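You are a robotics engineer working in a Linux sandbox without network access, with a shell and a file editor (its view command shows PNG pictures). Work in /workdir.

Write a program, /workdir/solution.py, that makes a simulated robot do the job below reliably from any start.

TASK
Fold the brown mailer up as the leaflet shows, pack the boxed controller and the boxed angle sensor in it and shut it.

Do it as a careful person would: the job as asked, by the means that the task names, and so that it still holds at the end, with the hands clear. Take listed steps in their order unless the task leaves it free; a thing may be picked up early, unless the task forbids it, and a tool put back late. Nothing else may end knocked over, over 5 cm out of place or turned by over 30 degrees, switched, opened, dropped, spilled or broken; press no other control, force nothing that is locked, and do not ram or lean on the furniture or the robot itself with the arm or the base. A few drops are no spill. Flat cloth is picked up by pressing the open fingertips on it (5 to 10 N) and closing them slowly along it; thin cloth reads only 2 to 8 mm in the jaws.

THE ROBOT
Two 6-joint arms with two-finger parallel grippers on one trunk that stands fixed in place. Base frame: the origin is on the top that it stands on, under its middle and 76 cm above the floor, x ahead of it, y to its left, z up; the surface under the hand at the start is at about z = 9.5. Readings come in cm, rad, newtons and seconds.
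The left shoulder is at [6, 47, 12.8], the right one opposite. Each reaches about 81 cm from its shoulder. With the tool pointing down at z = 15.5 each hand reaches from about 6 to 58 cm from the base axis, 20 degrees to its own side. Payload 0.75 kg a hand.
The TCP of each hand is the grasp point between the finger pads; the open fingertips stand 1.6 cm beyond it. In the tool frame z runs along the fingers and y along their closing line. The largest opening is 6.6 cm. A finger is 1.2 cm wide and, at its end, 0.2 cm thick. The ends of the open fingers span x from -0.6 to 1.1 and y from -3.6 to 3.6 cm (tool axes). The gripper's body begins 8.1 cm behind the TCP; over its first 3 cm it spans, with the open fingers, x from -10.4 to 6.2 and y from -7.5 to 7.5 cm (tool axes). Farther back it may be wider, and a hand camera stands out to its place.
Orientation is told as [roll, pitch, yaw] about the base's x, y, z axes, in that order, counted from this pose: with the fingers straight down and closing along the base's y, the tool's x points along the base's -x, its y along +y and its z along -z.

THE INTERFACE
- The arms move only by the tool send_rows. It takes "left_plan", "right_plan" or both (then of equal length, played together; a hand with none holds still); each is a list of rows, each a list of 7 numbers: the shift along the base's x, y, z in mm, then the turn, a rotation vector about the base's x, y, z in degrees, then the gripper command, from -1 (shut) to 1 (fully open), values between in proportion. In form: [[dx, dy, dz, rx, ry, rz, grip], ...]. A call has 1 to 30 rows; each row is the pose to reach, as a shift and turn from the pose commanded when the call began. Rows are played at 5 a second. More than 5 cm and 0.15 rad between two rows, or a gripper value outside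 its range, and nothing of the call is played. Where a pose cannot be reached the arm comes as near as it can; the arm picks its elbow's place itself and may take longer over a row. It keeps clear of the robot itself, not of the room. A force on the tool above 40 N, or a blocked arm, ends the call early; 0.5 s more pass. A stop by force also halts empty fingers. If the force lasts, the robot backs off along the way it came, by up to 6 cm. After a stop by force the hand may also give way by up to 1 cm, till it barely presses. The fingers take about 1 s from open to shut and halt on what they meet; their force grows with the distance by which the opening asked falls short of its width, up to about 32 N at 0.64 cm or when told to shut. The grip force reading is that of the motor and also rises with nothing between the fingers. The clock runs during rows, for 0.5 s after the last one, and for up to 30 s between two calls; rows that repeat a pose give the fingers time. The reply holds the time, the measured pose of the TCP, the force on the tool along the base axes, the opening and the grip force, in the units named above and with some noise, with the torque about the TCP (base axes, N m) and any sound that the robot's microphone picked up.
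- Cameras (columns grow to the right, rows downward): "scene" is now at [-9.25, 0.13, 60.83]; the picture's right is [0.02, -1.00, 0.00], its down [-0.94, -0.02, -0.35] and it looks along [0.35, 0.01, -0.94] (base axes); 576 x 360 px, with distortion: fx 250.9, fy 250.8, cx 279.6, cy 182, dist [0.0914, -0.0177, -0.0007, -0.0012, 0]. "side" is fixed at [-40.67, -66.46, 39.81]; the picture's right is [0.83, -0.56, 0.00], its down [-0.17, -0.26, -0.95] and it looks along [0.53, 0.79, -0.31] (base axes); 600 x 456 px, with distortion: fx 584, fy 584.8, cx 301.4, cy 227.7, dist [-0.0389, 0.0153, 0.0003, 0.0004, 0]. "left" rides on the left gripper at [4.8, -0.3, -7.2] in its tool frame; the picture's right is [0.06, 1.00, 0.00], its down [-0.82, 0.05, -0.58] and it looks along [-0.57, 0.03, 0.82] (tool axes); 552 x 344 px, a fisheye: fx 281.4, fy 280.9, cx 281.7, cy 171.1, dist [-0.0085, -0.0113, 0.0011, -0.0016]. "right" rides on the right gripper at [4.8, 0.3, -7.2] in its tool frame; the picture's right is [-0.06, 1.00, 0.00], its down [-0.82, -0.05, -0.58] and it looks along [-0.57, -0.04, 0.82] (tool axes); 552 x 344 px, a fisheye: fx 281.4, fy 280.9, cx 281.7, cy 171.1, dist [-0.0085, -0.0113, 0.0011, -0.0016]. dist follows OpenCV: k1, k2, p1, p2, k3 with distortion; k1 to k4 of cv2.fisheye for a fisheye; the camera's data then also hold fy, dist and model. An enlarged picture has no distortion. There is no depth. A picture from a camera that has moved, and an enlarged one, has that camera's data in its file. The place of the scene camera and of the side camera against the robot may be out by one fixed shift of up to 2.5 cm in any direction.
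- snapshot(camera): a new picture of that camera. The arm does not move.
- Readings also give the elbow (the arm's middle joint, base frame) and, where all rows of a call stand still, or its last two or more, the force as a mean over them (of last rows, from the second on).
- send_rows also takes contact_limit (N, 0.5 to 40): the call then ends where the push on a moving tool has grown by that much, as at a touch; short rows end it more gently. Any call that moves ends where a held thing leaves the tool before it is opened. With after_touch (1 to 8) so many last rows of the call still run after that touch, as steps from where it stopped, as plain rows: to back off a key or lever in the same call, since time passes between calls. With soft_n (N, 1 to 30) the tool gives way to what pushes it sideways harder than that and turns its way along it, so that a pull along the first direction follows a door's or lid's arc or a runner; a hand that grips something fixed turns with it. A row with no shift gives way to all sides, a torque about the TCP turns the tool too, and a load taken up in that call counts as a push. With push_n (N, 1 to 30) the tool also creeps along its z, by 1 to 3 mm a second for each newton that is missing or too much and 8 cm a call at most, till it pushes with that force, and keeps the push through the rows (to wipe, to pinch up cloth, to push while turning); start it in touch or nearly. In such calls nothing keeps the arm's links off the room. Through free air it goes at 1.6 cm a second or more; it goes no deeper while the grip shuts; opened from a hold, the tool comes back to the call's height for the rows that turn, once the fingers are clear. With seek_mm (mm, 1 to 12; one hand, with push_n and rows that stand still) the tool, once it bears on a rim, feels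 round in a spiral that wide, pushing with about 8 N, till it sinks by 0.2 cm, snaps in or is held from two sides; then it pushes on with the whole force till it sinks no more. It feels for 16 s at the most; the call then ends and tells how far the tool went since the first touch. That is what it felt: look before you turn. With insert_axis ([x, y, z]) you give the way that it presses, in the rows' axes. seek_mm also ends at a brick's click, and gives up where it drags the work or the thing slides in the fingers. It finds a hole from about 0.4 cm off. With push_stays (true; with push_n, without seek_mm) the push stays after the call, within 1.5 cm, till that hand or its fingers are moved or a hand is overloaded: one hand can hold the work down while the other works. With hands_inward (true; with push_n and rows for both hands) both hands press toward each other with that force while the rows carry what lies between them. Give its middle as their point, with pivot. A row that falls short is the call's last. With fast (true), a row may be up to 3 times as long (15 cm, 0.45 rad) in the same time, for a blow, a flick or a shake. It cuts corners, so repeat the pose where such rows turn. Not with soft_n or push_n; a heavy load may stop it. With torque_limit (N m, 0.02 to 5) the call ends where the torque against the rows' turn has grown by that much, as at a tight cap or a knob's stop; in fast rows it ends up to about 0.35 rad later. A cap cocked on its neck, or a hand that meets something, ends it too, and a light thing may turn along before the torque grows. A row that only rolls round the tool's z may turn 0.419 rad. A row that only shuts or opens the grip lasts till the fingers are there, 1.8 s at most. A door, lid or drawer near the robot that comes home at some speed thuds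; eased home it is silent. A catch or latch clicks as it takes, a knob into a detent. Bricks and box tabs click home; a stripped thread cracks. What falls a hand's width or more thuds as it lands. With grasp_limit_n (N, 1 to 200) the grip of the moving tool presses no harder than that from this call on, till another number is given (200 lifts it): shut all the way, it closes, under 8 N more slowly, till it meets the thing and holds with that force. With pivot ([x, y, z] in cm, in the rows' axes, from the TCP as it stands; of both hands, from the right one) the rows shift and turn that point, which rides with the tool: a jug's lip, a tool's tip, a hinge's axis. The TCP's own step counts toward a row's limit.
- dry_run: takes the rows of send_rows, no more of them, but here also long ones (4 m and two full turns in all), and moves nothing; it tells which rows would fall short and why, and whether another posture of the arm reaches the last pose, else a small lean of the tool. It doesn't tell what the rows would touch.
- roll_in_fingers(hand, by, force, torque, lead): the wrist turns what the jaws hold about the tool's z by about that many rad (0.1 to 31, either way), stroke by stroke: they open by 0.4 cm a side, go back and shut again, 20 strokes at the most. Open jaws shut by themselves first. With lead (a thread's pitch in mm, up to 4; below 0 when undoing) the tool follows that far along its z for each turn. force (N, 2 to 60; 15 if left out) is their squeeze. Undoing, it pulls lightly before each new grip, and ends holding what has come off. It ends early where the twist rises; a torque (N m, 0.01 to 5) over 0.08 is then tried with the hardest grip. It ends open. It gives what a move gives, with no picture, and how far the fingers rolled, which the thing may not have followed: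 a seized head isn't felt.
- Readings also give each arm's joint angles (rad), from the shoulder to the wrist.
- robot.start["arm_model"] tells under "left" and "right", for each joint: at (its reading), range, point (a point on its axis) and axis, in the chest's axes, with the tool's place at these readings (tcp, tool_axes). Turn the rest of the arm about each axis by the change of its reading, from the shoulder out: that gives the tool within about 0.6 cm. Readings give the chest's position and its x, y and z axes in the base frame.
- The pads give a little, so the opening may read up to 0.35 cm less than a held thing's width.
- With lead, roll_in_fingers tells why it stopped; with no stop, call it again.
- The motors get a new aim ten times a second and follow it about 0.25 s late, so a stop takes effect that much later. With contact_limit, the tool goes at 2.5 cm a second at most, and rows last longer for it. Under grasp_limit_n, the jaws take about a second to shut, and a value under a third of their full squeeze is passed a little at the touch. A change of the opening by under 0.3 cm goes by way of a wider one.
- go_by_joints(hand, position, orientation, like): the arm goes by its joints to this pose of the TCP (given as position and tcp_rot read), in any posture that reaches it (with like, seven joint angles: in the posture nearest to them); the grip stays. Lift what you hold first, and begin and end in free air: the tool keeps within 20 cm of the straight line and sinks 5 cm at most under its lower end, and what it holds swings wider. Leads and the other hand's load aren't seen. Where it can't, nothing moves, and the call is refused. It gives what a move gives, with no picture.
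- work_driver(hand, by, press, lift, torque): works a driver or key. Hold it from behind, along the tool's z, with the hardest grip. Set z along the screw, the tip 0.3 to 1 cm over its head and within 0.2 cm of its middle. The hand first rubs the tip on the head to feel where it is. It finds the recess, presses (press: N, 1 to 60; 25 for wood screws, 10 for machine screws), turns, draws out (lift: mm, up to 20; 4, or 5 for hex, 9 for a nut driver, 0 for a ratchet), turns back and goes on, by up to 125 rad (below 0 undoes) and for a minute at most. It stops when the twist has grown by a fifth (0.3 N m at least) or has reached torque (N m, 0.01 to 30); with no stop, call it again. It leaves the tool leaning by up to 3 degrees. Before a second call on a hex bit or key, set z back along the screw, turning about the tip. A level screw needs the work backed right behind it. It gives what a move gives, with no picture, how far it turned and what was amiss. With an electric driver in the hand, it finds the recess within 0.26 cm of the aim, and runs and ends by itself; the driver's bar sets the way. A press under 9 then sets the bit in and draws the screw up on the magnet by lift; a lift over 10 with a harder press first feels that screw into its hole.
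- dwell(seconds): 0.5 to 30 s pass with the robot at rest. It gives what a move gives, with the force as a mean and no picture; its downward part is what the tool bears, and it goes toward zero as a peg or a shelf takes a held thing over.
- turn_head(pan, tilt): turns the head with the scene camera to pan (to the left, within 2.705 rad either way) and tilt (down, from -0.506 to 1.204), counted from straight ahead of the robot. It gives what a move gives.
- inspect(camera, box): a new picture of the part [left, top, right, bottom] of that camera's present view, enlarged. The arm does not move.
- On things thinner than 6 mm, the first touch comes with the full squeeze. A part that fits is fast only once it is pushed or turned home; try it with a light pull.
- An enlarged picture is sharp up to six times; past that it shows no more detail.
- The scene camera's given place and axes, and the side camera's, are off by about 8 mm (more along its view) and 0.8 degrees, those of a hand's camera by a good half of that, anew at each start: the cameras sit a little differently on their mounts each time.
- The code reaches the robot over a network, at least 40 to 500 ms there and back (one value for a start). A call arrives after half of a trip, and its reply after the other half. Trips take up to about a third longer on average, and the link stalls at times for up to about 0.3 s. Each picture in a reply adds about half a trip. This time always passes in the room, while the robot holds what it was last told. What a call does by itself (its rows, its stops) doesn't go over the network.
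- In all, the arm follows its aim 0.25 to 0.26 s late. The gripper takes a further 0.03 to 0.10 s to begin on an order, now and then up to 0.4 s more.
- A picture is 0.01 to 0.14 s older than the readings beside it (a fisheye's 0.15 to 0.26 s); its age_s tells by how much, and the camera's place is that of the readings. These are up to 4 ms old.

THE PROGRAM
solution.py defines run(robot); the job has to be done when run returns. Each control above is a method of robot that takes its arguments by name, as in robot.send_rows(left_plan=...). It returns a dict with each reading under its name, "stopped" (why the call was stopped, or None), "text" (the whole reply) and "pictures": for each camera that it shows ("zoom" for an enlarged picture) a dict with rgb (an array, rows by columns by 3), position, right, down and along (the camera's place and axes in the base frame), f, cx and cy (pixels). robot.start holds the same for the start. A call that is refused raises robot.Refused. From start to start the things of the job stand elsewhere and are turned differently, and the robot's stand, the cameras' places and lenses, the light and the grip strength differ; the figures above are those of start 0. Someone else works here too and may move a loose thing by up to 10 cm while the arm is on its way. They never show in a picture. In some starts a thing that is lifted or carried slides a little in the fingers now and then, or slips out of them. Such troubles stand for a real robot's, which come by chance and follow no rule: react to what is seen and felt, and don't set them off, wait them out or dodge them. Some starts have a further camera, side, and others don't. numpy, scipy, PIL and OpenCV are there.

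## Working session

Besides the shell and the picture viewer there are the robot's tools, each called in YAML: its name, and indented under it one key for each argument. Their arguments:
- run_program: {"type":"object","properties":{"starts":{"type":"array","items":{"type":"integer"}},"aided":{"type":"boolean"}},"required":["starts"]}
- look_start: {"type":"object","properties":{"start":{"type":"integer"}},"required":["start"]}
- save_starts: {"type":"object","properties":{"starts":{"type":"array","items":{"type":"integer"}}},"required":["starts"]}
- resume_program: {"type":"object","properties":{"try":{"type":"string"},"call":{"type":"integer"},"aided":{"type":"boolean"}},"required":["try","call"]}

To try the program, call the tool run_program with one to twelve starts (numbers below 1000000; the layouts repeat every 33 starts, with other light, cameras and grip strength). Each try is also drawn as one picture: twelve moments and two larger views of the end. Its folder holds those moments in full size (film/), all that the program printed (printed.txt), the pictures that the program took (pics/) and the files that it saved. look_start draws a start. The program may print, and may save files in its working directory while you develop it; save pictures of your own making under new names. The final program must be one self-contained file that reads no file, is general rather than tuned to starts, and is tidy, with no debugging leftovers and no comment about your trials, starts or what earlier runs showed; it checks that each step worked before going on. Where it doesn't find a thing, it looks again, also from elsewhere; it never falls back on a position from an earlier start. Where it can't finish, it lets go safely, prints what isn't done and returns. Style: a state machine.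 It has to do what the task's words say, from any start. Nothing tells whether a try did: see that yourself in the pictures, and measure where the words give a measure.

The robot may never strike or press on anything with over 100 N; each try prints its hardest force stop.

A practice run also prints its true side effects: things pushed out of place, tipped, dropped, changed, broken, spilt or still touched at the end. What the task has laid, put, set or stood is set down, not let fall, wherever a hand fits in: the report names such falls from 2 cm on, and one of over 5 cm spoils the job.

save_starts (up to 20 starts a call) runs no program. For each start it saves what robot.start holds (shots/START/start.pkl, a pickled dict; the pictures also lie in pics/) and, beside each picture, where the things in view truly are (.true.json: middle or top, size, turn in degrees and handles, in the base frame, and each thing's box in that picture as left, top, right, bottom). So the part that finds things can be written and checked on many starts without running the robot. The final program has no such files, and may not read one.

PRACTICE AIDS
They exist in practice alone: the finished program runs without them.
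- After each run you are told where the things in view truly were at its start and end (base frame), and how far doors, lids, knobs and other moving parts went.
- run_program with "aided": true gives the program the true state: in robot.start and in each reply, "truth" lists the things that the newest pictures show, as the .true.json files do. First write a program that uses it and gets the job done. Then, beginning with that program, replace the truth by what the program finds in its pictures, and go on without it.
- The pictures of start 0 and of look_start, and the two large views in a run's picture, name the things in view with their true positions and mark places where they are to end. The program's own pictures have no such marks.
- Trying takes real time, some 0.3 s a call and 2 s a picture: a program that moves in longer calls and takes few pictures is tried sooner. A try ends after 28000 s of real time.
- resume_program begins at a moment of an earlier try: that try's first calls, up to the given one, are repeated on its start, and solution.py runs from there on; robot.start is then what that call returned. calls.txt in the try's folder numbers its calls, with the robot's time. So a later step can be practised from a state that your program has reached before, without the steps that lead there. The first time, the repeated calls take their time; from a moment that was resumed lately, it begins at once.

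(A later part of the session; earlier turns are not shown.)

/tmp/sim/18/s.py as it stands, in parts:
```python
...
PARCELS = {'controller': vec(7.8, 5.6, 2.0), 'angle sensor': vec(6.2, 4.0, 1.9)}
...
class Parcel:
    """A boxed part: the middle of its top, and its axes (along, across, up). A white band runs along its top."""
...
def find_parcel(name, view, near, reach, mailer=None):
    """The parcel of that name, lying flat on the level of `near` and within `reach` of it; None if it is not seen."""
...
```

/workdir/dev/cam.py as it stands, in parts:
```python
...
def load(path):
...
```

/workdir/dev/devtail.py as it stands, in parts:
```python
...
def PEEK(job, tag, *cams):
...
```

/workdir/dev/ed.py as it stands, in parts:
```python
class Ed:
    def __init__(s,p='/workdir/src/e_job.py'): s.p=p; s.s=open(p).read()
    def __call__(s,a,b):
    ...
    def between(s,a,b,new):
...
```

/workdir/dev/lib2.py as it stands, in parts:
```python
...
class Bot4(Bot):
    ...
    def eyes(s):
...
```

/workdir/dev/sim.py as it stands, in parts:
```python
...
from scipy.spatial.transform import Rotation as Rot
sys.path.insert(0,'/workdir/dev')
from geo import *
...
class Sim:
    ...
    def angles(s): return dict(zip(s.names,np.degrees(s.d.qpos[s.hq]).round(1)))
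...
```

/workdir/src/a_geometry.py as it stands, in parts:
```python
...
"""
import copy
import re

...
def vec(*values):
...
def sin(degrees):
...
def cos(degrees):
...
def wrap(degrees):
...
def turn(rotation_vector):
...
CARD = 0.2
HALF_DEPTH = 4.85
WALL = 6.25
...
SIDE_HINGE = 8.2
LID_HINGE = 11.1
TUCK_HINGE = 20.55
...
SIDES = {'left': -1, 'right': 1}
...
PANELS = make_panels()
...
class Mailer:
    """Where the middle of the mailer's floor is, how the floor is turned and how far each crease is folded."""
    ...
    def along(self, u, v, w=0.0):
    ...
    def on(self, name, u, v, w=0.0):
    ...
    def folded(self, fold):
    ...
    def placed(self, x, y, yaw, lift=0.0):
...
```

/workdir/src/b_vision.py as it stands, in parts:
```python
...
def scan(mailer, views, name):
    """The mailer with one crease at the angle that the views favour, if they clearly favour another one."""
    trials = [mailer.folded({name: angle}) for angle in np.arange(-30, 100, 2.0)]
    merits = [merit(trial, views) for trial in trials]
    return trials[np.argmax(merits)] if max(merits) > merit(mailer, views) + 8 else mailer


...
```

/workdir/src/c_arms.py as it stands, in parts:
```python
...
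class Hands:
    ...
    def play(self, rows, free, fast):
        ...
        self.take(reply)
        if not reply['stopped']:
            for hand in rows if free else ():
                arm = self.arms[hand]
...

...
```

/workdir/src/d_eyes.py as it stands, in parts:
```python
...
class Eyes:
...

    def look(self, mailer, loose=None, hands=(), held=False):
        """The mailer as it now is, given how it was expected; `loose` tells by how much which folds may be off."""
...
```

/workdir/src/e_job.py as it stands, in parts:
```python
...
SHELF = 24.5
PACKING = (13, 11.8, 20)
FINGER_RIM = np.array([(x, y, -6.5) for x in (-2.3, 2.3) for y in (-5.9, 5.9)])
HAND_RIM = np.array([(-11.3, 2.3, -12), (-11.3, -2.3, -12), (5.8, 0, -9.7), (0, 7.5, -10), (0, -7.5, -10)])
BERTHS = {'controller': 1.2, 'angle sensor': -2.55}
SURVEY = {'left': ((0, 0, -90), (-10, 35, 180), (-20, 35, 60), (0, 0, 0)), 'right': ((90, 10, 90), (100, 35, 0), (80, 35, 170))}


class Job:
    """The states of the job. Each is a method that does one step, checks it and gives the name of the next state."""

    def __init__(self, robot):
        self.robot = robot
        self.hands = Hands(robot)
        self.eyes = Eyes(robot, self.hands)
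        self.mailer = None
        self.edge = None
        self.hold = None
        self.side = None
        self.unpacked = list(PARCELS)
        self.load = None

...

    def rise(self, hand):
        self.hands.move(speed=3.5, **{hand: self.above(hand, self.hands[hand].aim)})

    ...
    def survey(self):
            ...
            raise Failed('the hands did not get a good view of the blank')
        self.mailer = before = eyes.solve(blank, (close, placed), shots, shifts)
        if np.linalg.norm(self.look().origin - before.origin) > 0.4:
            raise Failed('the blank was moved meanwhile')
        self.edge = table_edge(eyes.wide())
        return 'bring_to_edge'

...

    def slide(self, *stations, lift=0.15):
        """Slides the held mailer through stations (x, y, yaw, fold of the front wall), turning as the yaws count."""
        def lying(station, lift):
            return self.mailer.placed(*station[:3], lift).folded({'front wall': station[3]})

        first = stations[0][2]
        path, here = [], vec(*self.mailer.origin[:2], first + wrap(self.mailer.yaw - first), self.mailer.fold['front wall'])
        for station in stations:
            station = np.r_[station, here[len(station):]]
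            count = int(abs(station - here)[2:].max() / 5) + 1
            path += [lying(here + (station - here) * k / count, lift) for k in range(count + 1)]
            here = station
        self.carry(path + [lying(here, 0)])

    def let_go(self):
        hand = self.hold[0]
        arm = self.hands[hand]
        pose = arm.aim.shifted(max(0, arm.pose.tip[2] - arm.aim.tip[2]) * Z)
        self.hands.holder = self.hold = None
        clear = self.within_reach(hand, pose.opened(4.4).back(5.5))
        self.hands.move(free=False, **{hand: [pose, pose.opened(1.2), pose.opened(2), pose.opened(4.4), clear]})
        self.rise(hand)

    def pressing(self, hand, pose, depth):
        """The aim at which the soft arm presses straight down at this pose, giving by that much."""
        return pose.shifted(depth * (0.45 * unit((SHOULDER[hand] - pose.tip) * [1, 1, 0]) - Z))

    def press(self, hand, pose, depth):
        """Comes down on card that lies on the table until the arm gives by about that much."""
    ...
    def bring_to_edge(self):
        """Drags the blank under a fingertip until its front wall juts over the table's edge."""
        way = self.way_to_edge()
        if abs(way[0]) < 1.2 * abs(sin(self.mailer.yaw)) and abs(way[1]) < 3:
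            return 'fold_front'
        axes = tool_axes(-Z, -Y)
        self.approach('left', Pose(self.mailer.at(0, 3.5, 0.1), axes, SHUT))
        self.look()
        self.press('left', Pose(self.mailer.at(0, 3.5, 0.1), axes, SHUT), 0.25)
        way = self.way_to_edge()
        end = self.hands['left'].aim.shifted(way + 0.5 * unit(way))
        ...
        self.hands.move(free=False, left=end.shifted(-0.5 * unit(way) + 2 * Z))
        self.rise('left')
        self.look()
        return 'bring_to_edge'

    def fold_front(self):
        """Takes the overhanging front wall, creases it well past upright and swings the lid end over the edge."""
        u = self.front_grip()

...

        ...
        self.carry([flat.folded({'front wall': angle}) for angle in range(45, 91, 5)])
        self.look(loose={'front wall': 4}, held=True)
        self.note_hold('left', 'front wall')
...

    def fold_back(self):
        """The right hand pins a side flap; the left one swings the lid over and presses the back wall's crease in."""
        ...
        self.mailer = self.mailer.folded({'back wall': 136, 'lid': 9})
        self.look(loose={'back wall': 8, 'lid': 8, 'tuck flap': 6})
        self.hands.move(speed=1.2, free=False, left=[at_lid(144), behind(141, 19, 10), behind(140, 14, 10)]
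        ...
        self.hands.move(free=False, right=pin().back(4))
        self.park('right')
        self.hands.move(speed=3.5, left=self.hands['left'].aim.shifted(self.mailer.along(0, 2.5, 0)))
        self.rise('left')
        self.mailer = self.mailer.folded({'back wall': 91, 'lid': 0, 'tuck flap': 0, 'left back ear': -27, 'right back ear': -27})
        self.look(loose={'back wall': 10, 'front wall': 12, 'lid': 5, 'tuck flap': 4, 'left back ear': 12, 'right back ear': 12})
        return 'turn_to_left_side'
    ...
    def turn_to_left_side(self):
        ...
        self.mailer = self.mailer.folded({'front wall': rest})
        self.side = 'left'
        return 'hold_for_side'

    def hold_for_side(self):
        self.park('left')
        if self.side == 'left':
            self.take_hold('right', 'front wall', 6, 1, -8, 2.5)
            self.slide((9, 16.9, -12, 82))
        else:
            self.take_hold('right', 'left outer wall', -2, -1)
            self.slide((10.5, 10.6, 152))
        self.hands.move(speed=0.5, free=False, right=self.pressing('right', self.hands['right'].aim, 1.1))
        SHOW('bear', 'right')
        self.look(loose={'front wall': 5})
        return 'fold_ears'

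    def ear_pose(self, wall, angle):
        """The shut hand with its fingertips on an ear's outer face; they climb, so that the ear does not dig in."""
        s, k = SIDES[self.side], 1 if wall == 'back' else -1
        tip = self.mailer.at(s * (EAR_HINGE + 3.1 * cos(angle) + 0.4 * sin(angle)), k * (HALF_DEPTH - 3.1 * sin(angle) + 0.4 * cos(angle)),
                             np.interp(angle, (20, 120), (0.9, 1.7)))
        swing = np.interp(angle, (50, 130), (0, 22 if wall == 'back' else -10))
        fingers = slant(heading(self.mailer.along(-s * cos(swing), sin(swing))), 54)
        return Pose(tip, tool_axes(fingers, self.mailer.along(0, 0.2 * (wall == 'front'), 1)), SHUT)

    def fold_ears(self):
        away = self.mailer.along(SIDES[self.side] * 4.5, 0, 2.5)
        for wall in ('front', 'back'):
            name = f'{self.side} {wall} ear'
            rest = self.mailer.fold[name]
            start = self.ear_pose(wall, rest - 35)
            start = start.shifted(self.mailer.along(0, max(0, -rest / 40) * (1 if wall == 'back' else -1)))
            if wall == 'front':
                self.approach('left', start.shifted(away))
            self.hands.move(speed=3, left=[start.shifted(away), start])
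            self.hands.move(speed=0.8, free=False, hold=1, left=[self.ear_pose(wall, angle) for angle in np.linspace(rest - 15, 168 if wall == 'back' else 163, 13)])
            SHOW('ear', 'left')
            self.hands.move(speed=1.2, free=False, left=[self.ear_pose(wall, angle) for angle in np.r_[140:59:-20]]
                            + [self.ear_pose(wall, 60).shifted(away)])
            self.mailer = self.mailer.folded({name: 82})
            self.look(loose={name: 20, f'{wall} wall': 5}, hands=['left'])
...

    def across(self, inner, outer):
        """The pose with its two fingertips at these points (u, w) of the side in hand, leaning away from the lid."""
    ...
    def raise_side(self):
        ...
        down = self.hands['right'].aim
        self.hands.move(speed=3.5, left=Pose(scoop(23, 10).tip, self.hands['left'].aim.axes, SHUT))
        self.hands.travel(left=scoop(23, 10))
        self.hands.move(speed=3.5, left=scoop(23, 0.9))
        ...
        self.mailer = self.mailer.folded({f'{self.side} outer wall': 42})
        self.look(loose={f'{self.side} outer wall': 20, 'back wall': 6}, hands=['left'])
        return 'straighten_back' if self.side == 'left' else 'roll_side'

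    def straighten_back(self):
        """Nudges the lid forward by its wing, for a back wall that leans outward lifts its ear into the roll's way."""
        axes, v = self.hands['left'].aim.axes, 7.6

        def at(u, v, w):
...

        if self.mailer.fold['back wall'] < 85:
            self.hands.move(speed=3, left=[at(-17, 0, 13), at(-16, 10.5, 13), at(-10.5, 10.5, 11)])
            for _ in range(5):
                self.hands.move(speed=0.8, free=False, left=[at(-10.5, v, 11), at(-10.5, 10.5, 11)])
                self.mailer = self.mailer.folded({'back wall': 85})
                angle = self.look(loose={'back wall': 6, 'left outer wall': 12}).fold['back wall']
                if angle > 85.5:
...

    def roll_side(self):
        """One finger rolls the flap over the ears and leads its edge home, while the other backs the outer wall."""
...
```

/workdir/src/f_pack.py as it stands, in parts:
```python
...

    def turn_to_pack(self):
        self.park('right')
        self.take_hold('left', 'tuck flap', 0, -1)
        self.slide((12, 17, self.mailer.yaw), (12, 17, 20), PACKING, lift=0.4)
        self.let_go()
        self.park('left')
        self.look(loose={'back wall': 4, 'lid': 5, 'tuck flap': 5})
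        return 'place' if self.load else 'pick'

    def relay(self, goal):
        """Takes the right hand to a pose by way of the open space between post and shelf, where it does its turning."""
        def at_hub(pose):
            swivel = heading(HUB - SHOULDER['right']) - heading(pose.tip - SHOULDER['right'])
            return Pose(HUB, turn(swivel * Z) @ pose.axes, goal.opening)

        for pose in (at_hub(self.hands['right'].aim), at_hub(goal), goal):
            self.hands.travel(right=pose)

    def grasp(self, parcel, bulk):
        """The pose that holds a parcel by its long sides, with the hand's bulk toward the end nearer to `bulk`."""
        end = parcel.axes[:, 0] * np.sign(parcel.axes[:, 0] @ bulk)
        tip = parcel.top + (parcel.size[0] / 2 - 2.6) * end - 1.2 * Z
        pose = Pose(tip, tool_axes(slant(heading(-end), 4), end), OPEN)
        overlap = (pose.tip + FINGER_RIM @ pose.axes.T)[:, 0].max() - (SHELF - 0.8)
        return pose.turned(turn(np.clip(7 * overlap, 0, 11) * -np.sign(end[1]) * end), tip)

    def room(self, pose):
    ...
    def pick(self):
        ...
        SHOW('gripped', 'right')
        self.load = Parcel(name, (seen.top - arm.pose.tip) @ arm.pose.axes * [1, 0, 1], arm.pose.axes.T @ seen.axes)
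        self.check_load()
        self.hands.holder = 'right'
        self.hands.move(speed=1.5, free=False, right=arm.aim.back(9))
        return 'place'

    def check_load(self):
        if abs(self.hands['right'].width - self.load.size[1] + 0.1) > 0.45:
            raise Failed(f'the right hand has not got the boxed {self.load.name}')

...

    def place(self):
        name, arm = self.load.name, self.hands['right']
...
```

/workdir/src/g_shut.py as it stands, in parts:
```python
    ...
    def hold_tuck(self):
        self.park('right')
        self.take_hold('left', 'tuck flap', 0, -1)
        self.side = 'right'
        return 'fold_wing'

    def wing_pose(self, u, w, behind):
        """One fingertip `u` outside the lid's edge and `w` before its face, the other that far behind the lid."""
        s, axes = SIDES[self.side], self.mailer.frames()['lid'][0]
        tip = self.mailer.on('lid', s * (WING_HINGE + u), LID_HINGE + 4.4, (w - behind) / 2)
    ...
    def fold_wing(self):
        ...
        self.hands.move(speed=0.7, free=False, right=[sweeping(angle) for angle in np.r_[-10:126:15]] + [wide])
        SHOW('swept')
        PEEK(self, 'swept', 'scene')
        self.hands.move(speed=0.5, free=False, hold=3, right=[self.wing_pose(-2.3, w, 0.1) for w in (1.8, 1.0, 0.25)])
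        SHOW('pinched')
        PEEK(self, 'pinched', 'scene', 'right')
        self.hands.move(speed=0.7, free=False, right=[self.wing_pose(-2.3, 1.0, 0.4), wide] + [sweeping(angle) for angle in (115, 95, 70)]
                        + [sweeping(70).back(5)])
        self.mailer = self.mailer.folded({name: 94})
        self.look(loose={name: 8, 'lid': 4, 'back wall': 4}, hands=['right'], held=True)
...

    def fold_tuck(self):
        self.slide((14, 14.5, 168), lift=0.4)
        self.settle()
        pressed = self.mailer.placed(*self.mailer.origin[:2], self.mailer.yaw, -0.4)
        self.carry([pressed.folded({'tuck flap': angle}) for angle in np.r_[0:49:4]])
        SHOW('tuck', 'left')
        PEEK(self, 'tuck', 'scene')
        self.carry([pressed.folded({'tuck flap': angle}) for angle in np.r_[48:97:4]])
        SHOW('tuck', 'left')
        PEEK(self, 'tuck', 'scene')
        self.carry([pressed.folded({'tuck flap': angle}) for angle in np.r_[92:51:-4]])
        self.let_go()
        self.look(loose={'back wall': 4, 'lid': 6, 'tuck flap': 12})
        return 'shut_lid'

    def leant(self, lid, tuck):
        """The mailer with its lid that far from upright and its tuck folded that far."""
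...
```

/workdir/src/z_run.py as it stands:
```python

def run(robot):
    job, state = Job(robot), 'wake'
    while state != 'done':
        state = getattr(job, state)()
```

View /tmp/m.png

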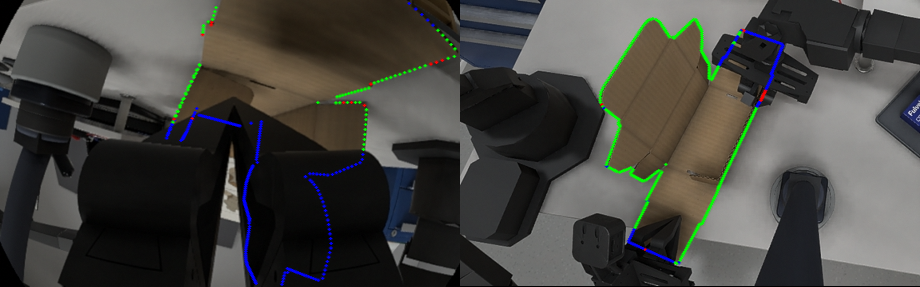

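```bash
cd /workdir && cp -r src /tmp/src_before_recovery && cat > /tmp/e3.py <<'EOF'
import sys; sys.path.insert(0,'/workdir/dev')
from ed import Ed
e=Ed('/workdir/src/b_vision.py')
e('''    trials = [mailer.folded({name: angle}) for angle in np.arange(-30, 100, 2.0)]
''','''    step = 2.5 if any(parent == name for parent, *_ in PANELS.values()) else 6
    trials = [mailer.folded({name: angle}) for angle in np.arange(-30 if 'ear' in name else 0, 100, step)]
''')
e("views) + 8 else","views) + 18 else")

e=Ed('/workdir/src/d_eyes.py')
e.between("    def look(self, mailer",None,'''    def make_out(self, mailer, views, loose, held):
        frames = stacked_frames(mailer)
        views = views + [self.close(apply(frames[0][EDGE_PANEL], EDGE_POINT) + frames[1][EDGE_PANEL])]
        found, agree, share = self.refine(mailer, views, loose, held)
        for name in (name for name in loose if loose[name] >= 10):
            other = scan(found, views, name)
            if other is not found:
                found, agree, share = self.refine(other, views, loose, held)
        return share * (agree > 40), found

    def look(self, mailer, loose, hands=(), held=False):
        """The mailer as it now is, given how it was expected.

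        `loose` tells by how much which folds may be off; those off by 10 or more are tried at every angle."""
        if not held:
            mailer = Mailer(mailer.origin, mailer.yaw).folded(mailer.fold)
        views = [self.from_hand(hand) for hand in hands]
        results = [self.make_out(mailer, views, loose, held)]
        if results[0][0] < 0.8:
            results.append(self.make_out(search(mailer, self.wide(), 14, 60), views, loose, held))
        share, found = max(results, key=lambda result: result[0])
        if share < 0.62:
            raise Failed('the mailer is not to be made out in the pictures')
        return found
''')

e=Ed('/workdir/src/c_arms.py')
e("""        if not reply['stopped']:
            for hand""","""        if any(float(gap) > 1 for gap in re.findall(r'short by ([\\d.]+) cm', reply['text'])):
            raise Failed('an arm fell short of its aim')
        if not reply['stopped']:
            for hand""")

e=Ed('/workdir/src/e_job.py')
e("BERTHS = {'controller': 1.2, 'angle sensor': -2.55}\n","""BERTHS = {'controller': 1.2, 'angle sensor': -2.55}
CHECKPOINTS = {
    'wake': ('find the mailer', ()),
    'survey': ('find the mailer', ()),
    'bring_to_edge': ('fold the front wall', ('front wall',)),
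    'turn_to_back': ('fold the back wall', ('back wall', 'front wall')),
    'turn_to_side': ('fold the side walls', ('{} outer wall', '{} inner wall', '{} front ear', '{} back ear', 'front wall')),
    'turn_to_pack': ('pack both boxed parts', ()),
    'hold_tuck': ('fold the wings and the tuck flap', ('{} lid wing', 'tuck flap')),
    'lean_lid': ('shut the lid', ('lid', 'tuck flap')),
}
""")
e.between("        self.side = None\n","    def rise",'''        self.side = 'left'
        self.unpacked = list(PARCELS)
        self.load = None
        self.source = None
        self.misplaced = None
        self.checkpoint = 'wake'
        self.tries = collections.Counter()

    def step(self, state):
        """Runs a state. One that fails leads to a retreat, a fresh look and another try from the last checkpoint."""
        if state in CHECKPOINTS:
            self.checkpoint = state
        try:
            return getattr(self, state)()
        except (Failed, self.robot.Refused) as trouble:
            print(f'{state}: {trouble}')
            SAY('FAILED', state, trouble)
            return 'recover' if self.may_try('recover', 5) else 'give_up'

    def may_try(self, what, limit):
        """Counts one more try of something at this stage of the job, and tells whether that is within the limit."""
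        key = (what, self.checkpoint, self.side, len(self.unpacked))
        self.tries[key] += 1
        return self.tries[key] <= limit

    def look(self, loose=None, leeway=2.5, **how):
        """Finds the mailer anew; it must lie within `leeway` of where it was expected."""
        before, self.mailer = self.mailer, self.eyes.look(self.mailer, loose or {}, **how)
        if not self.lies_at((*before.origin[:2], before.yaw), leeway):
            raise Failed('the mailer is not where it should be')
        return self.mailer

    def lies_at(self, station, leeway=2.0):
        return np.linalg.norm(self.mailer.origin[:2] - station[:2]) < leeway and abs(wrap(self.mailer.yaw - station[2])) < 4 * leeway

    def expect(self, name, least):
        if self.mailer.fold[name] < least:
            raise Failed(f'the {name} stays at {self.mailer.fold[name]:.0f} degrees')

    def retreat(self, hand):
        """Frees a hand of the mailer, draws it back the way its fingers point and parks it."""
        arm = self.hands[hand]
        if self.hold and self.hold[0] == hand:
            self.let_go()
        elif arm.aim.tip[2] < 20:
            pose = arm.pose.opened(arm.aim.opening)
            if 0.07 < arm.width < 1.2 or (arm.width > arm.aim.opening + 0.3 and not (hand == 'right' and self.load)):
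                pose = pose.opened(min(OPEN, arm.width + 1.5))
            self.hands.move(speed=1.5, free=False, **{hand: [pose, self.within_reach(hand, pose.back(5))]})
        self.rise(hand)
        self.hands.reset(hand)
        self.park(hand)

    def recover(self):
        if self.load and not self.has_load():
            self.load = self.hands.holder = None
        for hand in sorted(HANDS, key=lambda hand: self.hands.holder == hand):
            self.retreat(hand)
        if self.checkpoint not in ('wake', 'survey'):
            self.look({name.format(self.side): 15 for name in CHECKPOINTS[self.checkpoint][1]}, np.inf)
        return self.checkpoint

    def give_up(self):
        tasks = [task for task, _ in CHECKPOINTS.values()]
        print('Not done:', ', '.join(dict.fromkeys(tasks[list(CHECKPOINTS).index(self.checkpoint):])))
        for hand in HANDS:
            with contextlib.suppress(Failed, self.robot.Refused):
                self.retreat(hand)
        if self.load and self.has_load():
            with contextlib.suppress(Failed, self.robot.Refused):
                self.relay(self.source.back(9).opened(self.hands['right'].aim.opening))
                self.set_down(self.source)
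        return 'done'

''')
e("""        self.mailer = before = eyes.solve(blank, (close, placed), shots, shifts)
        if np.linalg.norm(self.look().origin - before.origin) > 0.4:
            raise Failed('the blank was moved meanwhile')
""","""        self.mailer = eyes.solve(blank, (close, placed), shots, shifts)
        self.look(leeway=0.4)
""")
e.between("    def slide(self","    def let_go",'''    def slide(self, *stations, lift=0.15):
        """Slides the held mailer to the last station (x, y, yaw, fold of the front wall), by way of those still ahead."""
        def lying(station, lift):
            return self.mailer.placed(*station[:3], lift).folded({'front wall': station[3]})

        end = stations[-1][2]
        middle = (stations[0][2] + end) / 2
        path, here = [], vec(*self.mailer.origin[:2], middle + wrap(self.mailer.yaw - middle), self.mailer.fold['front wall'])
        for station in [station for station in stations if abs(station[2] - end) < abs(here[2] - end) + 15]:
            station = np.r_[station, here[len(station):]]
            count = int(abs(station - here)[2:].max() / 5) + 1
            path += [lying(here + (station - here) * k / count, lift) for k in range(count + 1)]
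            here = station
        self.carry(path + [lying(here, 0)])

    def bring(self, grip, *stations, lift=0.15):
        """Has the left hand put the mailer at the last station, unless it lies there already."""
        while self.hold or not self.lies_at(stations[-1]):
            if not self.may_try('bring', 8):
                raise Failed('the mailer does not go where it is led')
            if not self.hold:
                self.take_hold('left', *grip)
            self.slide(*stations, lift=lift)
            self.let_go()
            self.park('left')
            self.look({'front wall': 9, 'back wall': 4, 'lid': 4, 'tuck flap': 4})

''')
e("""        way = self.way_to_edge()
        if abs(way[0]) < 1.2 * abs(sin(self.mailer.yaw)) and abs(way[1]) < 3:
            return 'fold_front'
""","""        way = self.way_to_edge()
        if self.mailer.fold['front wall'] > 42:
            return 'crease_front'
        if abs(way[0]) < 1.2 * abs(sin(self.mailer.yaw)) and abs(way[1]) < 3:
            return 'raise_front'
        if not self.may_try('drag', 8):
            raise Failed('the blank does not go where it is dragged')
""")
e("""        self.rise('left')
        self.look()
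        return 'bring_to_edge'

    def fold_front(self):
        \"\"\"Takes the overhanging front wall, creases it well past upright and swings the lid end over the edge.\"\"\"
""","""        self.rise('left')
        self.look(leeway=np.inf)
        return 'bring_to_edge'

    def raise_front(self):
        \"\"\"Takes the overhanging front wall and turns it upright.\"\"\"
""")
e.between("        self.look(loose={'front wall': 4}, held=True)","    def fold_back",'''        self.look({'front wall': 4}, held=True)
        self.note_hold('left', 'front wall')
        return 'crease_front'

    def crease_front(self):
        """Bends the front wall well past upright, since it springs back."""
        if not self.hold:
            self.take_hold('left', 'front wall', 0, 1)
        self.slide((3, 19.5, 0), (3, 19.5, -90), (3, 19.5, -90, 141), (3, 19.5, -90, 100))
        return 'turn_to_back'

    def turn_to_back(self):
        self.bring(('front wall', 0, 1), (3, 19.5, -90), (3, 19.5, 30, 100), (min(9.5, self.edge + 22), 22.5, 90, 68))
        if self.mailer.fold['back wall'] > 76:
            return 'turn_to_side'
        return 'crease_front' if self.mailer.fold['front wall'] < 50 and self.may_try('crease', 1) else 'fold_back'

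''')
e("self.look(loose={'back wall': 8, 'lid': 8, 'tuck flap': 6})","self.look({'back wall': 8, 'lid': 8, 'tuck flap': 6})")
e.between("        self.look(loose={'back wall': 10, 'front wall': 12","    def ear_pose",'''        self.look({'back wall': 10, 'front wall': 12, 'lid': 5, 'tuck flap': 4, 'left back ear': 9, 'right back ear': 9})
        self.expect('back wall', 76)
        return 'turn_to_side'

    # ---- the side walls

    def turn_to_side(self):
        if self.side == 'left':
            self.bring(('front wall', 3, -1), (8.5, 18, 40, 82), (8.8, 15.2, -14, 78))
        else:
            self.bring(('left outer wall', -1, -1, 6), (9.5, 20.5, -10), (9, 21, 30), (11.5, 20, 70), (10.5, 15, 120), (10.8, 10.4, 153))
        return 'lock_side' if self.mailer.fold[f'{self.side} outer wall'] > 78 else 'hold_for_side'

    def hold_for_side(self):
        if self.side == 'left':
            self.take_hold('right', 'front wall', 6, 1, -8, 2.5)
            self.slide((9, 16.9, -12, 82))
        else:
            self.take_hold('right', 'left outer wall', -2, -1)
            self.slide((10.5, 10.6, 152))
        self.hands.move(speed=0.5, free=False, right=self.pressing('right', self.hands['right'].aim, 1.1))
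        SHOW('bear', 'right')
        self.look({'front wall': 5})
        return 'fold_ear'

    def come_to(self, pose):
        """Brings the left hand to a pose in free air: straight if it is at work nearby, else from above."""
        if self.hands['left'].aim.tip[2] > 20:
            self.approach('left', pose)
        self.hands.move(speed=3, left=pose)

''')
e.between("    def fold_ears(self):","    def across",'''    def fold_ear(self):
        """Pushes the next ear in, far enough for it to stay across the mailer's open end."""
        wall = next((wall for wall in ('front', 'back') if self.mailer.fold[f'{self.side} {wall} ear'] < 62), None)
        if not wall or not self.may_try('ear', 6):
            return 'raise_side' if self.mailer.fold[f'{self.side} outer wall'] < 25 else 'straighten_back'
        name, away = f'{self.side} {wall} ear', self.mailer.along(SIDES[self.side] * 4.5, 0, 2.5)
        rest = self.mailer.fold[name]
        start = self.ear_pose(wall, rest - 35).shifted(self.mailer.along(0, max(0, -rest / 40) * (1 if wall == 'back' else -1)))
        self.come_to(start.shifted(away))
        self.hands.move(speed=3, left=start)
        sweep = np.linspace(rest - 15, 168 if wall == 'back' else 163, 13)
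        self.hands.move(speed=0.8, free=False, hold=1, left=[self.ear_pose(wall, angle) for angle in sweep])
        SHOW('ear', 'left')
        self.hands.move(speed=1.2, free=False, left=[self.ear_pose(wall, angle) for angle in np.r_[140:59:-20]]
                        + [self.ear_pose(wall, 60).shifted(away)])
        self.mailer = self.mailer.folded({name: 82})
        self.look({name: 20, f'{wall} wall': 5}, hands=['left'])
        return 'fold_ear'

''')
e("""        self.hands.move(speed=3.5, left=Pose(scoop(23, 10).tip, self.hands['left'].aim.axes, SHUT))
""","""        if self.hands['left'].aim.tip[2] > 20:
            self.approach('left', scoop(23, 10))
        self.hands.move(speed=3.5, left=Pose(scoop(23, 10).tip, self.hands['left'].aim.axes, SHUT))
""")
e("""        self.look(loose={f'{self.side} outer wall': 20, 'back wall': 6}, hands=['left'])
        return 'straighten_back' if self.side == 'left' else 'roll_side'
""","""        self.look({f'{self.side} outer wall': 20, 'back wall': 6}, hands=['left'])
        self.expect(f'{self.side} outer wall', 25)
        return 'straighten_back'
""")
e("""        axes, v = self.hands['left'].aim.axes, 7.6
""","""        axes, v = self.across((0, 1), (1, 0)).axes, 7.6
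""")
e("""        if self.mailer.fold['back wall'] < 85:
            self.hands.move(speed=3, left=[at(-17, 0, 13), at(-16, 10.5, 13), at(-10.5, 10.5, 11)])
""","""        if self.side == 'left' and self.mailer.fold['back wall'] < 85:
            self.come_to(at(-17, 0, 13))
            self.hands.move(speed=3, left=[at(-16, 10.5, 13), at(-10.5, 10.5, 11)])
""")
e("self.look(loose={'back wall': 6, 'left outer wall': 12})","self.look({'back wall': 6, 'left outer wall': 9})")
e.between("    def roll_side(self):",None,'''    def on_flap(self, outer, top, inner, reach=18.4):
        """The point (u, w) on the back of the inner wall, with the side's three creases at these angles."""
        side, s = self.side, SIDES[self.side]
        mailer = self.mailer.folded({f'{side} outer wall': outer, f'{side} wall top': top, f'{side} inner wall': inner})
        local = (mailer.on(f'{side} inner wall', s * reach, 0, -0.2) - mailer.origin) @ mailer.axes
        return vec(s * local[0], local[2])

    def roll_side(self):
        """One finger rolls the flap over the ears and leads its edge down, while the other backs the outer wall."""
        def push(outer, top, inner, tilt, opening):
            point = self.on_flap(outer, max(top, curl), max(inner, curl))
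            return self.across(point, point + opening * vec(cos(tilt), -sin(tilt)))

        def straddle(inner, reach, height):
            return self.across(self.on_flap(90, 90, inner, reach), (SIDE_HINGE + 0.15, height))

        side, fold = self.side, self.mailer.fold
        first = max(6, fold[f'{side} outer wall'] - 16)
        curl = max(0, (fold[f'{side} wall top'] + fold[f'{side} inner wall']) / 2 - 8)
        start = push(first, 0, 0, 45, 0.3)
        self.come_to(start.shifted(self.mailer.along(SIDES[side] * 5.5 * cos(first), 0, 4.5 * sin(first))))
        self.hands.move(left=start)
        self.hands.move(speed=1, free=False, left=[push(angle, 0, 0, 45, 0.3) for angle in np.linspace(first, 82, 6)[1:]])
        if side == 'left':
            upright = turn((fold['front wall'] - 91) * self.mailer.along(1, 0))
            self.hands.move(speed=0.5, free=False, right=self.hands['right'].aim.turned(upright, self.mailer.at(0, -HALF_DEPTH, -1.1)))
        path = [push(92, 5, 5, 45, 1.5), push(92, 30, 6, 45, 3), push(92, 55, 7, 42, 4.5), push(92, 80, 8, 36, 5.6)]
        self.hands.move(speed=1, free=False, left=path + [straddle(max(10, curl), 18.4, 3.2)])
        if side == 'right':
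            self.let_go()
            self.park('right')
        self.hands.move(speed=1, free=False, left=[straddle(max(25, curl), 19, 3), straddle(40, 19.6, 2.4), straddle(55, 20, 1.7)])
        self.mailer = self.mailer.folded({f'{side} {part}': 90 for part in ('outer wall', 'wall top', 'inner wall', 'front ear', 'back ear')})
        self.mailer = self.mailer.folded({'front wall': 87})
        return 'lock_side'

    def lock_side(self):
        """Squeezes the doubled wall, draws it down and presses on its top until its tab clicks into the floor."""
        def pinch(u, w):
            return self.across((u, w), (SIDE_HINGE + 0.15, w + 0.08 * (SIDE_HINGE + 0.15 - u)))

        arm = self.hands['left']
        if arm.aim.tip[2] > 20:
            self.come_to(pinch(5.2, 1.4).back(7))
        squeezed = pinch(7.7, 2.8).opened(0.55)
        path = [pinch(*point) for point in ((5.2, 1.4), (5.8, 1.5), (6.3, 1.9), (6.8, 2.4), (7.3, 2.8))]
        self.hands.move(speed=1, free=False, hold=2, left=path + [squeezed])
        SHOW('squeezed', 'left')
        if not 0.6 < arm.width < 1.1:
            raise Failed(f'the {self.side} wall is not doubled')
        self.hands.move(speed=0.5, free=False, hold=1, left=self.pressing('left', squeezed, 1.5))
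        SHOW('dragged', 'left')
        held = arm.pose
        top = held.opened(SHUT).at_height(CARD / 2 + WALL + 0.1).shifted(self.mailer.along(0, -0.6))
        over = top.shifted(1.5 * Z)
        self.hands.move(speed=1.5, free=False, left=[held.opened(0.55), held.opened(1.3), held.opened(3), over.opened(3)])
        self.hands.move(hold=2, left=over)
        for depth in (0.35, 0.6):
            self.hands.move(speed=0.5, free=False, hold=1, left=top.shifted(-depth * Z))
            SHOW('pressed', 'left')
        self.hands.move(free=False, left=[over, over.back(4)])
        if self.hold:
            self.let_go()
            self.park('right')
        self.rise('left')
        self.look({f'{self.side} outer wall': 10, 'front wall': 9, 'back wall': 9})
        self.expect(f'{self.side} outer wall', 78)
        if 'click' not in self.hands.heard and self.may_try('lock', 2):
            return 'lock_side'
        self.hands.heard = ''
        if self.side == 'right':
            return 'turn_to_pack'
        self.side = 'right'
        return 'turn_to_side'
''')

e=Ed('/workdir/src/a_geometry.py')
e("import copy\n","import collections\nimport contextlib\nimport copy\n")

e=Ed('/workdir/src/f_pack.py')
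e.between("    def turn_to_pack(self):","    def relay",'''    def turn_to_pack(self):
        self.bring(('tuck flap', 0, -1), (12, 17, 152), (12, 17, 20), PACKING, lift=0.4)
        return 'place' if self.load else 'take_stock'

    def take_stock(self):
        """A packed parcel must lie clear of the next one's berth, and of where the wings and the tuck come down."""
        packed = [name for name in PARCELS if name not in self.unpacked]
        if packed:
            self.park('right')
            self.look()
        for name in packed:
            parcel = self.find_inside(name)
            if parcel:
                corners = ((parcel.corners - self.mailer.origin) @ self.mailer.axes)[:, :2]
                shift = np.maximum((-0.4 if self.unpacked else -6.1, -4.1) - corners.min(0), 0) - np.maximum(corners.max(0) - (6.1, 5.2), 0)
                SAY('  stock', name, corners.min(0), corners.max(0), shift)
                if abs(shift).max() > 0.05 and self.may_try('nudge', 3):
                    self.misplaced = (corners.mean(0), shift + 0.4 * np.sign(shift))
                    return 'nudge'
        return 'pick' if self.unpacked else 'hold_tuck'

    def find_inside(self, name):
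        view = self.eyes.close(np.array([self.mailer.at(u, v) for u in (-9, 9) for v in (-6, 6)]))
        return find_parcel(name, view, self.mailer.at(0, 0, CARD / 2), 5, self.mailer)

''')
e("""        self.load = Parcel(name, (seen.top - arm.pose.tip) @ arm.pose.axes * [1, 0, 1], arm.pose.axes.T @ seen.axes)
        self.check_load()
        self.hands.holder = 'right'
""","""        self.load = Parcel(name, (seen.top - arm.pose.tip) @ arm.pose.axes * [1, 0, 1], arm.pose.axes.T @ seen.axes)
        self.check_load()
        self.hands.holder, self.source = 'right', grip
""")
e("""    def check_load(self):
        if abs(self.hands['right'].width - self.load.size[1] + 0.1) > 0.45:
""","""    def has_load(self):
        return abs(self.hands['right'].width - self.load.size[1] + 0.1) < 0.45

    def check_load(self):
        if not self.has_load():
""")
e.between("    def place(self):",None,'''    def set_down(self, pose):
        """Lowers the parcel till it bears, with the hand at about this pose, and lets go of it."""
        arm = self.hands['right']
        pose = pose.opened(arm.aim.opening)
        self.hands.move(speed=0.8, free=False, hold=1, right=[pose.shifted(height * Z) for height in (5, 1, 0.5, 0, -0.5)])
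        SHOW('set down', 'right')
        self.check_load()
        if arm.pose.tip[2] > pose.tip[2] + 1.2:
            raise Failed(f'the boxed {self.load.name} came down on something')
        free = pose.at_height(arm.pose.tip[2]).opened(self.load.size[1] + 0.45)
        self.load = self.hands.holder = None
        self.hands.move(free=False, hold=2, right=[free.opened(pose.opening), free])
        self.hands.move(speed=1.5, free=False, right=[free.shifted(2 * Z), self.within_reach('right', free.shifted(8.5 * Z))])

    def place(self):
        name, arm = self.load.name, self.hands['right']
        u, squeeze = BERTHS[name], arm.aim.opening

        def down():
            pose = self.inside(u, -1, 0.9, squeeze)
            middle = (self.loaded(pose).corners.mean(0) - self.mailer.origin) @ self.mailer.axes
            return self.inside(u, np.clip(-0.7 - middle[1], -2, 0.8), 0.9, squeeze)

        self.relay(self.within_reach('right', down().shifted(9.5 * Z)))
        self.look()
        self.weigh_up_load()
        self.hands.move(hold=1, right=self.within_reach('right', down().shifted(8.5 * Z)))
        self.set_down(down())
        self.unpacked.remove(name)
        return 'take_stock'

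    def nudge(self):
        """Drags a packed parcel under the shut fingertips."""
        middle, shift = self.misplaced
        u, v = np.clip(middle, (-3.5, -1), (3.5, 0.5))
        top = self.inside(u, v, 2.1, SHUT)
        self.relay(self.within_reach('right', top.shifted(7 * Z)))
        self.look()
        self.press('right', top, 0.3)
        end = self.hands['right'].aim.shifted(self.mailer.along(*shift))
        self.hands.move(speed=0.5, free=False, hold=1, right=end)
        SHOW('nudged', 'right')
        self.hands.move(speed=1.5, free=False, right=[end.shifted(2 * Z), self.within_reach('right', end.shifted(7 * Z))])
        return 'take_stock'
''')

e=Ed('/workdir/src/g_shut.py')
e("""        self.park('right')
        self.take_hold('left', 'tuck flap', 0, -1)
        self.side = 'right'
        return 'fold_wing'
""","""        self.take_hold('left', 'tuck flap', 0, -1)
        return 'choose_wing'

    def choose_wing(self):
        self.side = 'right' if self.mailer.fold['right lid wing'] < 75 else 'left'
        return 'fold_wing' if self.mailer.fold[f'{self.side} lid wing'] < 75 else 'fold_tuck'
""")
e.between("        self.mailer = self.mailer.folded({name: 94})","    def fold_tuck",'''        self.mailer = self.mailer.folded({name: 95})
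        self.look({name: 10, 'lid': 4, 'back wall': 4}, hands=['right'], held=True)
        self.expect(name, 75)
        self.mailer = self.mailer.folded({name: 95})
        self.park('right')
        return 'choose_wing'

''')
e("""        self.look(loose={'back wall': 4, 'lid': 6, 'tuck flap': 12})
        return 'shut_lid'
""","""        self.look({'back wall': 4, 'lid': 6, 'tuck flap': 12})
        self.expect('tuck flap', 35)
        return 'lean_lid'
""")
e("""        self.carry([pressed.folded({'tuck flap': angle}) for angle in np.r_[0:49:4]])
        SHOW('tuck', 'left')
        PEEK(self, 'tuck', 'scene')
        self.carry([pressed.folded({'tuck flap': angle}) for angle in np.r_[48:97:4]])
        SHOW('tuck', 'left')
        PEEK(self, 'tuck', 'scene')
        self.carry([pressed.folded({'tuck flap': angle}) for angle in np.r_[92:51:-4]])
""","""        self.carry([pressed.folded({'tuck flap': angle}) for angle in np.r_[self.mailer.fold['tuck flap']:96:4, 96:51:-4]])
""")
e("        PEEK(self, 'swept', 'scene')\n","")
e("        PEEK(self, 'pinched', 'scene', 'right')\n","")
e("SHOW('swept')","SHOW('swept', 'right')")
e("SHOW('pinched')","SHOW('pinched', 'right')")
e.between("    def leant(self",None,'''    def lean(self):
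        """How far the lid is from upright."""
        return self.mailer.fold['lid'] + self.mailer.fold['back wall'] - 90

    def leant(self, lid, tuck):
        """The mailer with its lid that far from upright and its tuck folded that far."""
        return self.mailer.folded({'lid': lid + 90 - self.mailer.fold['back wall'], 'tuck flap': tuck})

    def spanning(self, front, tilt, opening):
        """The pose with one fingertip at a point and the other toward the back wall, raised by that angle."""
        line = self.mailer.along(0, cos(tilt), sin(tilt))
        return Pose(front + opening / 2 * line, tool_axes(self.mailer.along(0, sin(tilt), -cos(tilt)), self.mailer.along(-1, 0)), opening)

    def astride(self, lid, tuck, gap=0.0):
        """The hand astride the tuck's crease: one fingertip on the tuck, the other on the lid or `gap` behind it."""
        mailer = self.leant(max(lid, self.lean()), tuck)
        front, normal = mailer.on('tuck flap', 0, TUCK_HINGE + np.interp(lid, (57, 72), (3.5, 2.2)), -0.1), mailer.frames()['lid'][0][:, 2]
        span = (mailer.on('lid', 0, LID_HINGE, -0.1) - front) @ normal / (mailer.along(0, cos(14), sin(14)) @ normal)
        return self.spanning(front, 14, min(OPEN, span + gap))

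    def bearing(self, lid, reach, tilt):
        """The open hand with its rear fingertip on the lid, `reach` from the hinge."""
        tip = self.leant(lid, 0).on('lid', 0, LID_HINGE + reach, -0.1)
        return self.spanning(tip - OPEN * self.mailer.along(0, cos(tilt), sin(tilt)), tilt, OPEN)

    def lean_lid(self):
        """The left hand leans the lid over and leads the tuck in behind the front wall; the right one backs the mailer."""
        def backstop():
            return Pose(self.mailer.on('back wall', 0, HALF_DEPTH + 5, -0.1), tool_axes(slant(92, 41), X), SHUT)

        if self.lean() > 65:
            return 'press_lid'
        if self.lean() < 20 and not self.lies_at(SHUTTING, 3):
            return 'hold_tuck'
        first = self.mailer.fold['tuck flap'] - 20
        self.approach('left', self.astride(0, first, 3))
        self.look()
        self.hands.move(left=[self.astride(0, first, 3).shifted(2 * Z), self.astride(0, first, 3)])
        path = [self.astride(0, tuck, gap) for tuck, gap in zip(np.linspace(first, 88, 6), np.linspace(3, 1.5, 6))]
        self.hands.move(speed=0.6, free=False, left=path + [self.astride(*step) for step in ((10, 91, 0.6), (20, 93, 0.1), (30, 94))])
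        self.approach('right', backstop().back(4))
        self.hands.move(right=[backstop().back(4), backstop().back(1.5)])
        self.hands.move(speed=0.5, free=False, right=backstop())
        self.mailer = self.mailer.folded({'back wall': 88})
        SHOW('backed')
        steps = ((34, 103), (38, 112), (43, 119), (48, 119), (54, 119), (60, 116), (66, 111), (72, 106))
        self.hands.move(speed=0.4, free=False, hold=1, left=[self.astride(*step) for step in steps])
        SHOW('entered')
        SAY(PEEK(self, 'entered', 'scene', 'left'))
        self.hands.move(speed=0.5, free=False, left=[self.bearing(76, 5.5, 7), self.bearing(81, 5.8, 2)])
        self.hands.move(right=backstop().back(6))
        return 'press_lid'

    def press_lid(self):
        if self.hands['left'].aim.tip[2] > 20:
            self.come_to(self.bearing(self.lean(), 6, 0).back(3))
        self.hands.move(speed=0.5, free=False, hold=1, left=[self.bearing(lid, 6, 0) for lid in (84, 90, 94)])
        SHOW('shut', 'left')
        self.hands.move(speed=1, free=False, left=self.bearing(90, 6, 0).back(6))
        for hand in HANDS:
            self.park(hand)
        self.mailer = self.mailer.folded({'lid': 90, 'tuck flap': 90})
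        self.look({'lid': 10, 'tuck flap': 10, 'back wall': 3})
        if self.lean() < 84:
            raise Failed('the lid does not stay shut')
        return 'done'
''')
e("self.slide((14, 14.5, 168), lift=0.4)","self.slide(SHUTTING, lift=0.4)")
e=Ed('/workdir/src/e_job.py')
e("PACKING = (13, 11.8, 20)\n","PACKING = (13, 11.8, 20)\nSHUTTING = (14, 14.5, 168)\n")
open('/workdir/src/z_run.py','w').write('''
def run(robot):
    job, state = Job(robot), 'wake'
    while state != 'done':
        state = job.step(state)
''')
EOF
python3 /tmp/e3.py && grep -n "loose=" src/*.py; sed -n 1,264p dev/sim.py | cut -c1-220 | head -120
```

```text
src/e_job.py:61:    def look(self, loose=None, leeway=2.5, **how):
"""local replica: python3 dev/sim.py START [START...] runs solution.py, writes /tmp/sim/*.png"""
import sys,pickle,os,json,glob,time,itertools,copy
import numpy as np,mujoco,cv2
from scipy.spatial import ConvexHull
from scipy.spatial.transform import Rotation as Rot
sys.path.insert(0,'/workdir/dev')
from geo import *
exec(open('/workdir/dev/lib0.py').read().split('class Bot')[0]); exec(open('/workdir/dev/kin.py').read())
from cam import proj
EDGES=dict(enumerate([-7.8,-8.6,-8.8,-7.8,-7.4,-12.8,-7,-7.6,-6.8,-8.6,-12.2,-9.2,-12.2,-12.4,-8.2,-14.2,-8.2,-9,-10.6,-12.2,-9.2,-8.6,-8.6,-6.8,-7.2,-7.2,-8.6,-12.2,-8.6,-7.8,-8.6,-8.4,-7.2])); MY=1.2; LAY={11:(26,7),20
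def S(a): return ' '.join('%.6g'%x for x in np.ravel(a))
def box(x,y,z): return np.array(list(itertools.product(x,y,z)),float)
def finger(s):
    return np.array([(c+x*w,s*y,z+.02) for z,c,w,ys in ((0,.42,.5,(0,.17)),(-2.62,.45,1.0,(0,1.3)),(-3.7,.4,1.5,(.3,1.9)),(-5.8,.3,2.4,(.48,2.5)),(-8.7,0,2.0,(.7,2.65))) for y in ys for x in(-1,1)])
HAND={'rail':np.r_[box((-2.1,2.1),(-7.5,7.5),(-8.7,-11.5)),box((-3.3,3.3),(-2,2),(-11,-11.5))],'eye':box((2,6.2),(-.8,.8),(-8.7,-10.7)),
      'motor':box((-3.6,1.6),(-1.5,1.5),(-11.5,-15)),'d405':np.array([(x,y,z) for x,z in((-3.6,-12),(-3.6,-15),(-6.7,-15.3),(-10.9,-13.2),(-10,-10.6)) for y in(-2.3,2.3)])}
def ab(k): return ''.join(w[0] for w in k.split()).upper()+'i'*('wing' in k) if k in [p[0] for p in PANELS] else k.replace('left ','l').replace('right ','r').replace('finger','f').replace('boxed ','')
class Sim:
    class Refused(Exception): pass
    def __init__(s,n,pose=None,angles=None,seed=0,err=1):
        st=s.start=pickle.load(open('/workdir/shots/%d/start.pkl'%n,'rb')); T={}
        for f in glob.glob('/workdir/shots/%d/pics/*.true.json'%n):
            t=json.load(open(f)); T.update({x['name']:x for x in (t if isinstance(t,list) else t['things'])})
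        s.L={}; s.meshes={}; s.n=n; s.frames=[]; s.hits={}
        def mesh(name,P,attr):
            s.meshes[name]=np.asarray(P,float)/100; return '<geom name="%s" type="mesh" mesh="%s" %s/>'%(name,name,attr)
        card='contype="1" conaffinity="3" density="225" friction="0.45" rgba=".75 .58 .38 1"'
        def slab(name,poly,o):
            return mesh(name,[(u-o[0],v-o[1],z) for u,v in poly for z in(-.1,.1)],card)
        def kids(par,o):
            x=''
            for nm,p,piv,ax,poly in PANELS:
                if p!=par: continue
                P=np.array(poly); L=np.ptp(P[np.abs((P-piv)@[ax[1],ax[0]])<1e-6]@ax)/100
                x+='<body name="%s" pos="%s"><joint name="%s" axis="%s" stiffness="%g" damping="%g" frictionloss="%g" armature="2e-5" range="-1.6 %g"/>%s%s</body>'%(nm,S(np.r_[np.subtract(piv,o),0]/100),nm,S([*ax,0]),MY*
            return x
        m=T['brown mailer']; c,yaw=(m['centre'],m['yaw']) if pose is None else (pose[:2],pose[2])
        w='<body name="floor" pos="%s" euler="0 0 %g"><freejoint/>%s%s</body>'%(S([c[0]/100,c[1]/100,.001]),np.radians(yaw),slab('floor',FLOOR,(0,0)),kids(None,(0,0)))
        for nm,col in (('boxed controller','.1 .1 .6'),('boxed angle sensor','.9 .8 .1')):
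            t=T[nm]; h=np.array(t['size'])/2
            w+='<body name="%s" pos="%s" euler="0 0 %g"><freejoint/>%s</body>'%(nm,S(np.array([*t['centre'][:2],h[2]+.4])/100),np.radians(t['yaw']),mesh(nm,box(*[(-a,a) for a in h]),'contype="1" conaffinity="3" density="
        w+=mesh('tray',box((-10,10),(-6.5,6.5),(0,.4))@Rot.from_euler('z',t['yaw']+90,degrees=True).as_matrix().T+[*np.add(t['centre'],T['boxed controller']['centre'])[:2]/2,0],'contype="3" conaffinity="3" rgba=".3 .3 .3
        cyl=lambda a,b,r:np.array([np.array(p)+r*A(np.cos(t),np.sin(t),0) for p in(a,b) for t in np.arange(10)*np.pi/5])
        lg=LAY.get(n,(27,-2)); lf=EDGES[n]+45
        fx='contype="4" conaffinity="0" rgba=".3 .3 .4 1" margin="0" gap="0.01"'
        w+=mesh('postfoot',cyl((0,0,.4),(0,0,5),4.5),fx)+mesh('postclamp',cyl((0,0,5),(0,0,11),3.8),fx)+mesh('post',cyl((0,0,10),(-11,0,58),2.2),fx)
        w+=mesh('lbase',cyl((6,47,.4),(6,47,2),10),fx)+mesh('lbase2',cyl((6,47,2),(6,47,15),6.5),fx)+mesh('shelf',box((lg[0]-2.5,55),(-45,lg[1]+1),(7.5,9.5)),fx)+mesh('shelfleg',cyl((*lg,0),(*lg,8),1.2),fx)
        w+=mesh('leaflet',[(x,y,z) for x,z in((lf,0),(lf+12,26.5),(lf+19,0)) for y in(12,52)],fx)
        act=''
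        for h in SH:
            sg=SG[h]; ar='contype="2" conaffinity="7" rgba=".25 .25 .25 1" mass="0.05"'
            rod=lambda a,b,r:np.array([np.array(p)+r*np.array(d) for p in(a,b) for d in np.r_[np.eye(3),-np.eye(3),box((-1,1),(-1,1),(-1,1))*.577]])
            J=lambda i,ax:'<joint name="%s%d" axis="%s" armature="%g" damping="%g"/>'%(h,i,S(ax),[.3,.5,.4,.05,.05,.02][i],[14,70,60,3,10,3][i])
            hand=''.join(mesh(h+' '+k,P,ar+' margin="0" gap="0.006"') for k,P in HAND.items())
            for f in(1,-1): hand+='<body gravcomp="1"><joint name="%sf%d" type="slide" axis="0 %d 0" range="0 0.033" armature="0.3" damping="40"/>%s</body>'%(h,f,f,mesh(h+' finger%d'%f,finger(f),ar+' friction="0.9" prior
            w+=('<body gravcomp="1" pos="%s">%s<inertial pos="0 0 0" mass=".1" diaginertia="1e-3 1e-3 1e-3"/><body gravcomp="1">%s%s<body gravcomp="1" pos=".06 0 .3" euler="0 -1.570796 0">%s%s<body gravcomp="1" pos=".3 0
               %(S(SH[h]/100),J(0,[0,0,sg]),J(1,[0,1,0]),mesh(h+' upper',rod((0,0,12),(3,0,30),2.5),ar),J(2,[0,1,0]),mesh(h+' fore',rod((0,0,0),(20,0,0),2.5),ar),J(3,[sg,0,0]),mesh(h+' roll',rod((-9,0,0),(0,0,0),3),ar),J
            act+=''.join('<position joint="%s%d" kp="%g"/>'%(h,i,k) for i,k in enumerate((140,700,600,30,100,30)))+''.join('<position joint="%sf%d" kp="5000" forcerange="-32 32"/>'%(h,f) for f in(1,-1))
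        xml='<mujoco><compiler angle="radian" autolimits="true"/><option timestep="0.0025" integrator="implicitfast" cone="elliptic" impratio="10" noslip_iterations="0" tolerance="1e-6"><flag multiccd="enable"/></option>
        m=s.m=mujoco.MjModel.from_xml_string(xml.replace('EDGE',str(.5+EDGES.get(n,-11)/100))); d=s.d=mujoco.MjData(m)
        s.names=[p[0] for p in PANELS]; s.hq=np.array([m.joint(k).qposadr[0] for k in s.names]); s.hj=np.array([m.joint(k).id for k in s.names]); s.My=np.array([MY*s.L[k] for k in s.names])
        s.aq={h:np.array([m.joint('%s%d'%(h,i)).qposadr[0] for i in range(6)]) for h in SH}; s.ac={'left':0,'right':8}
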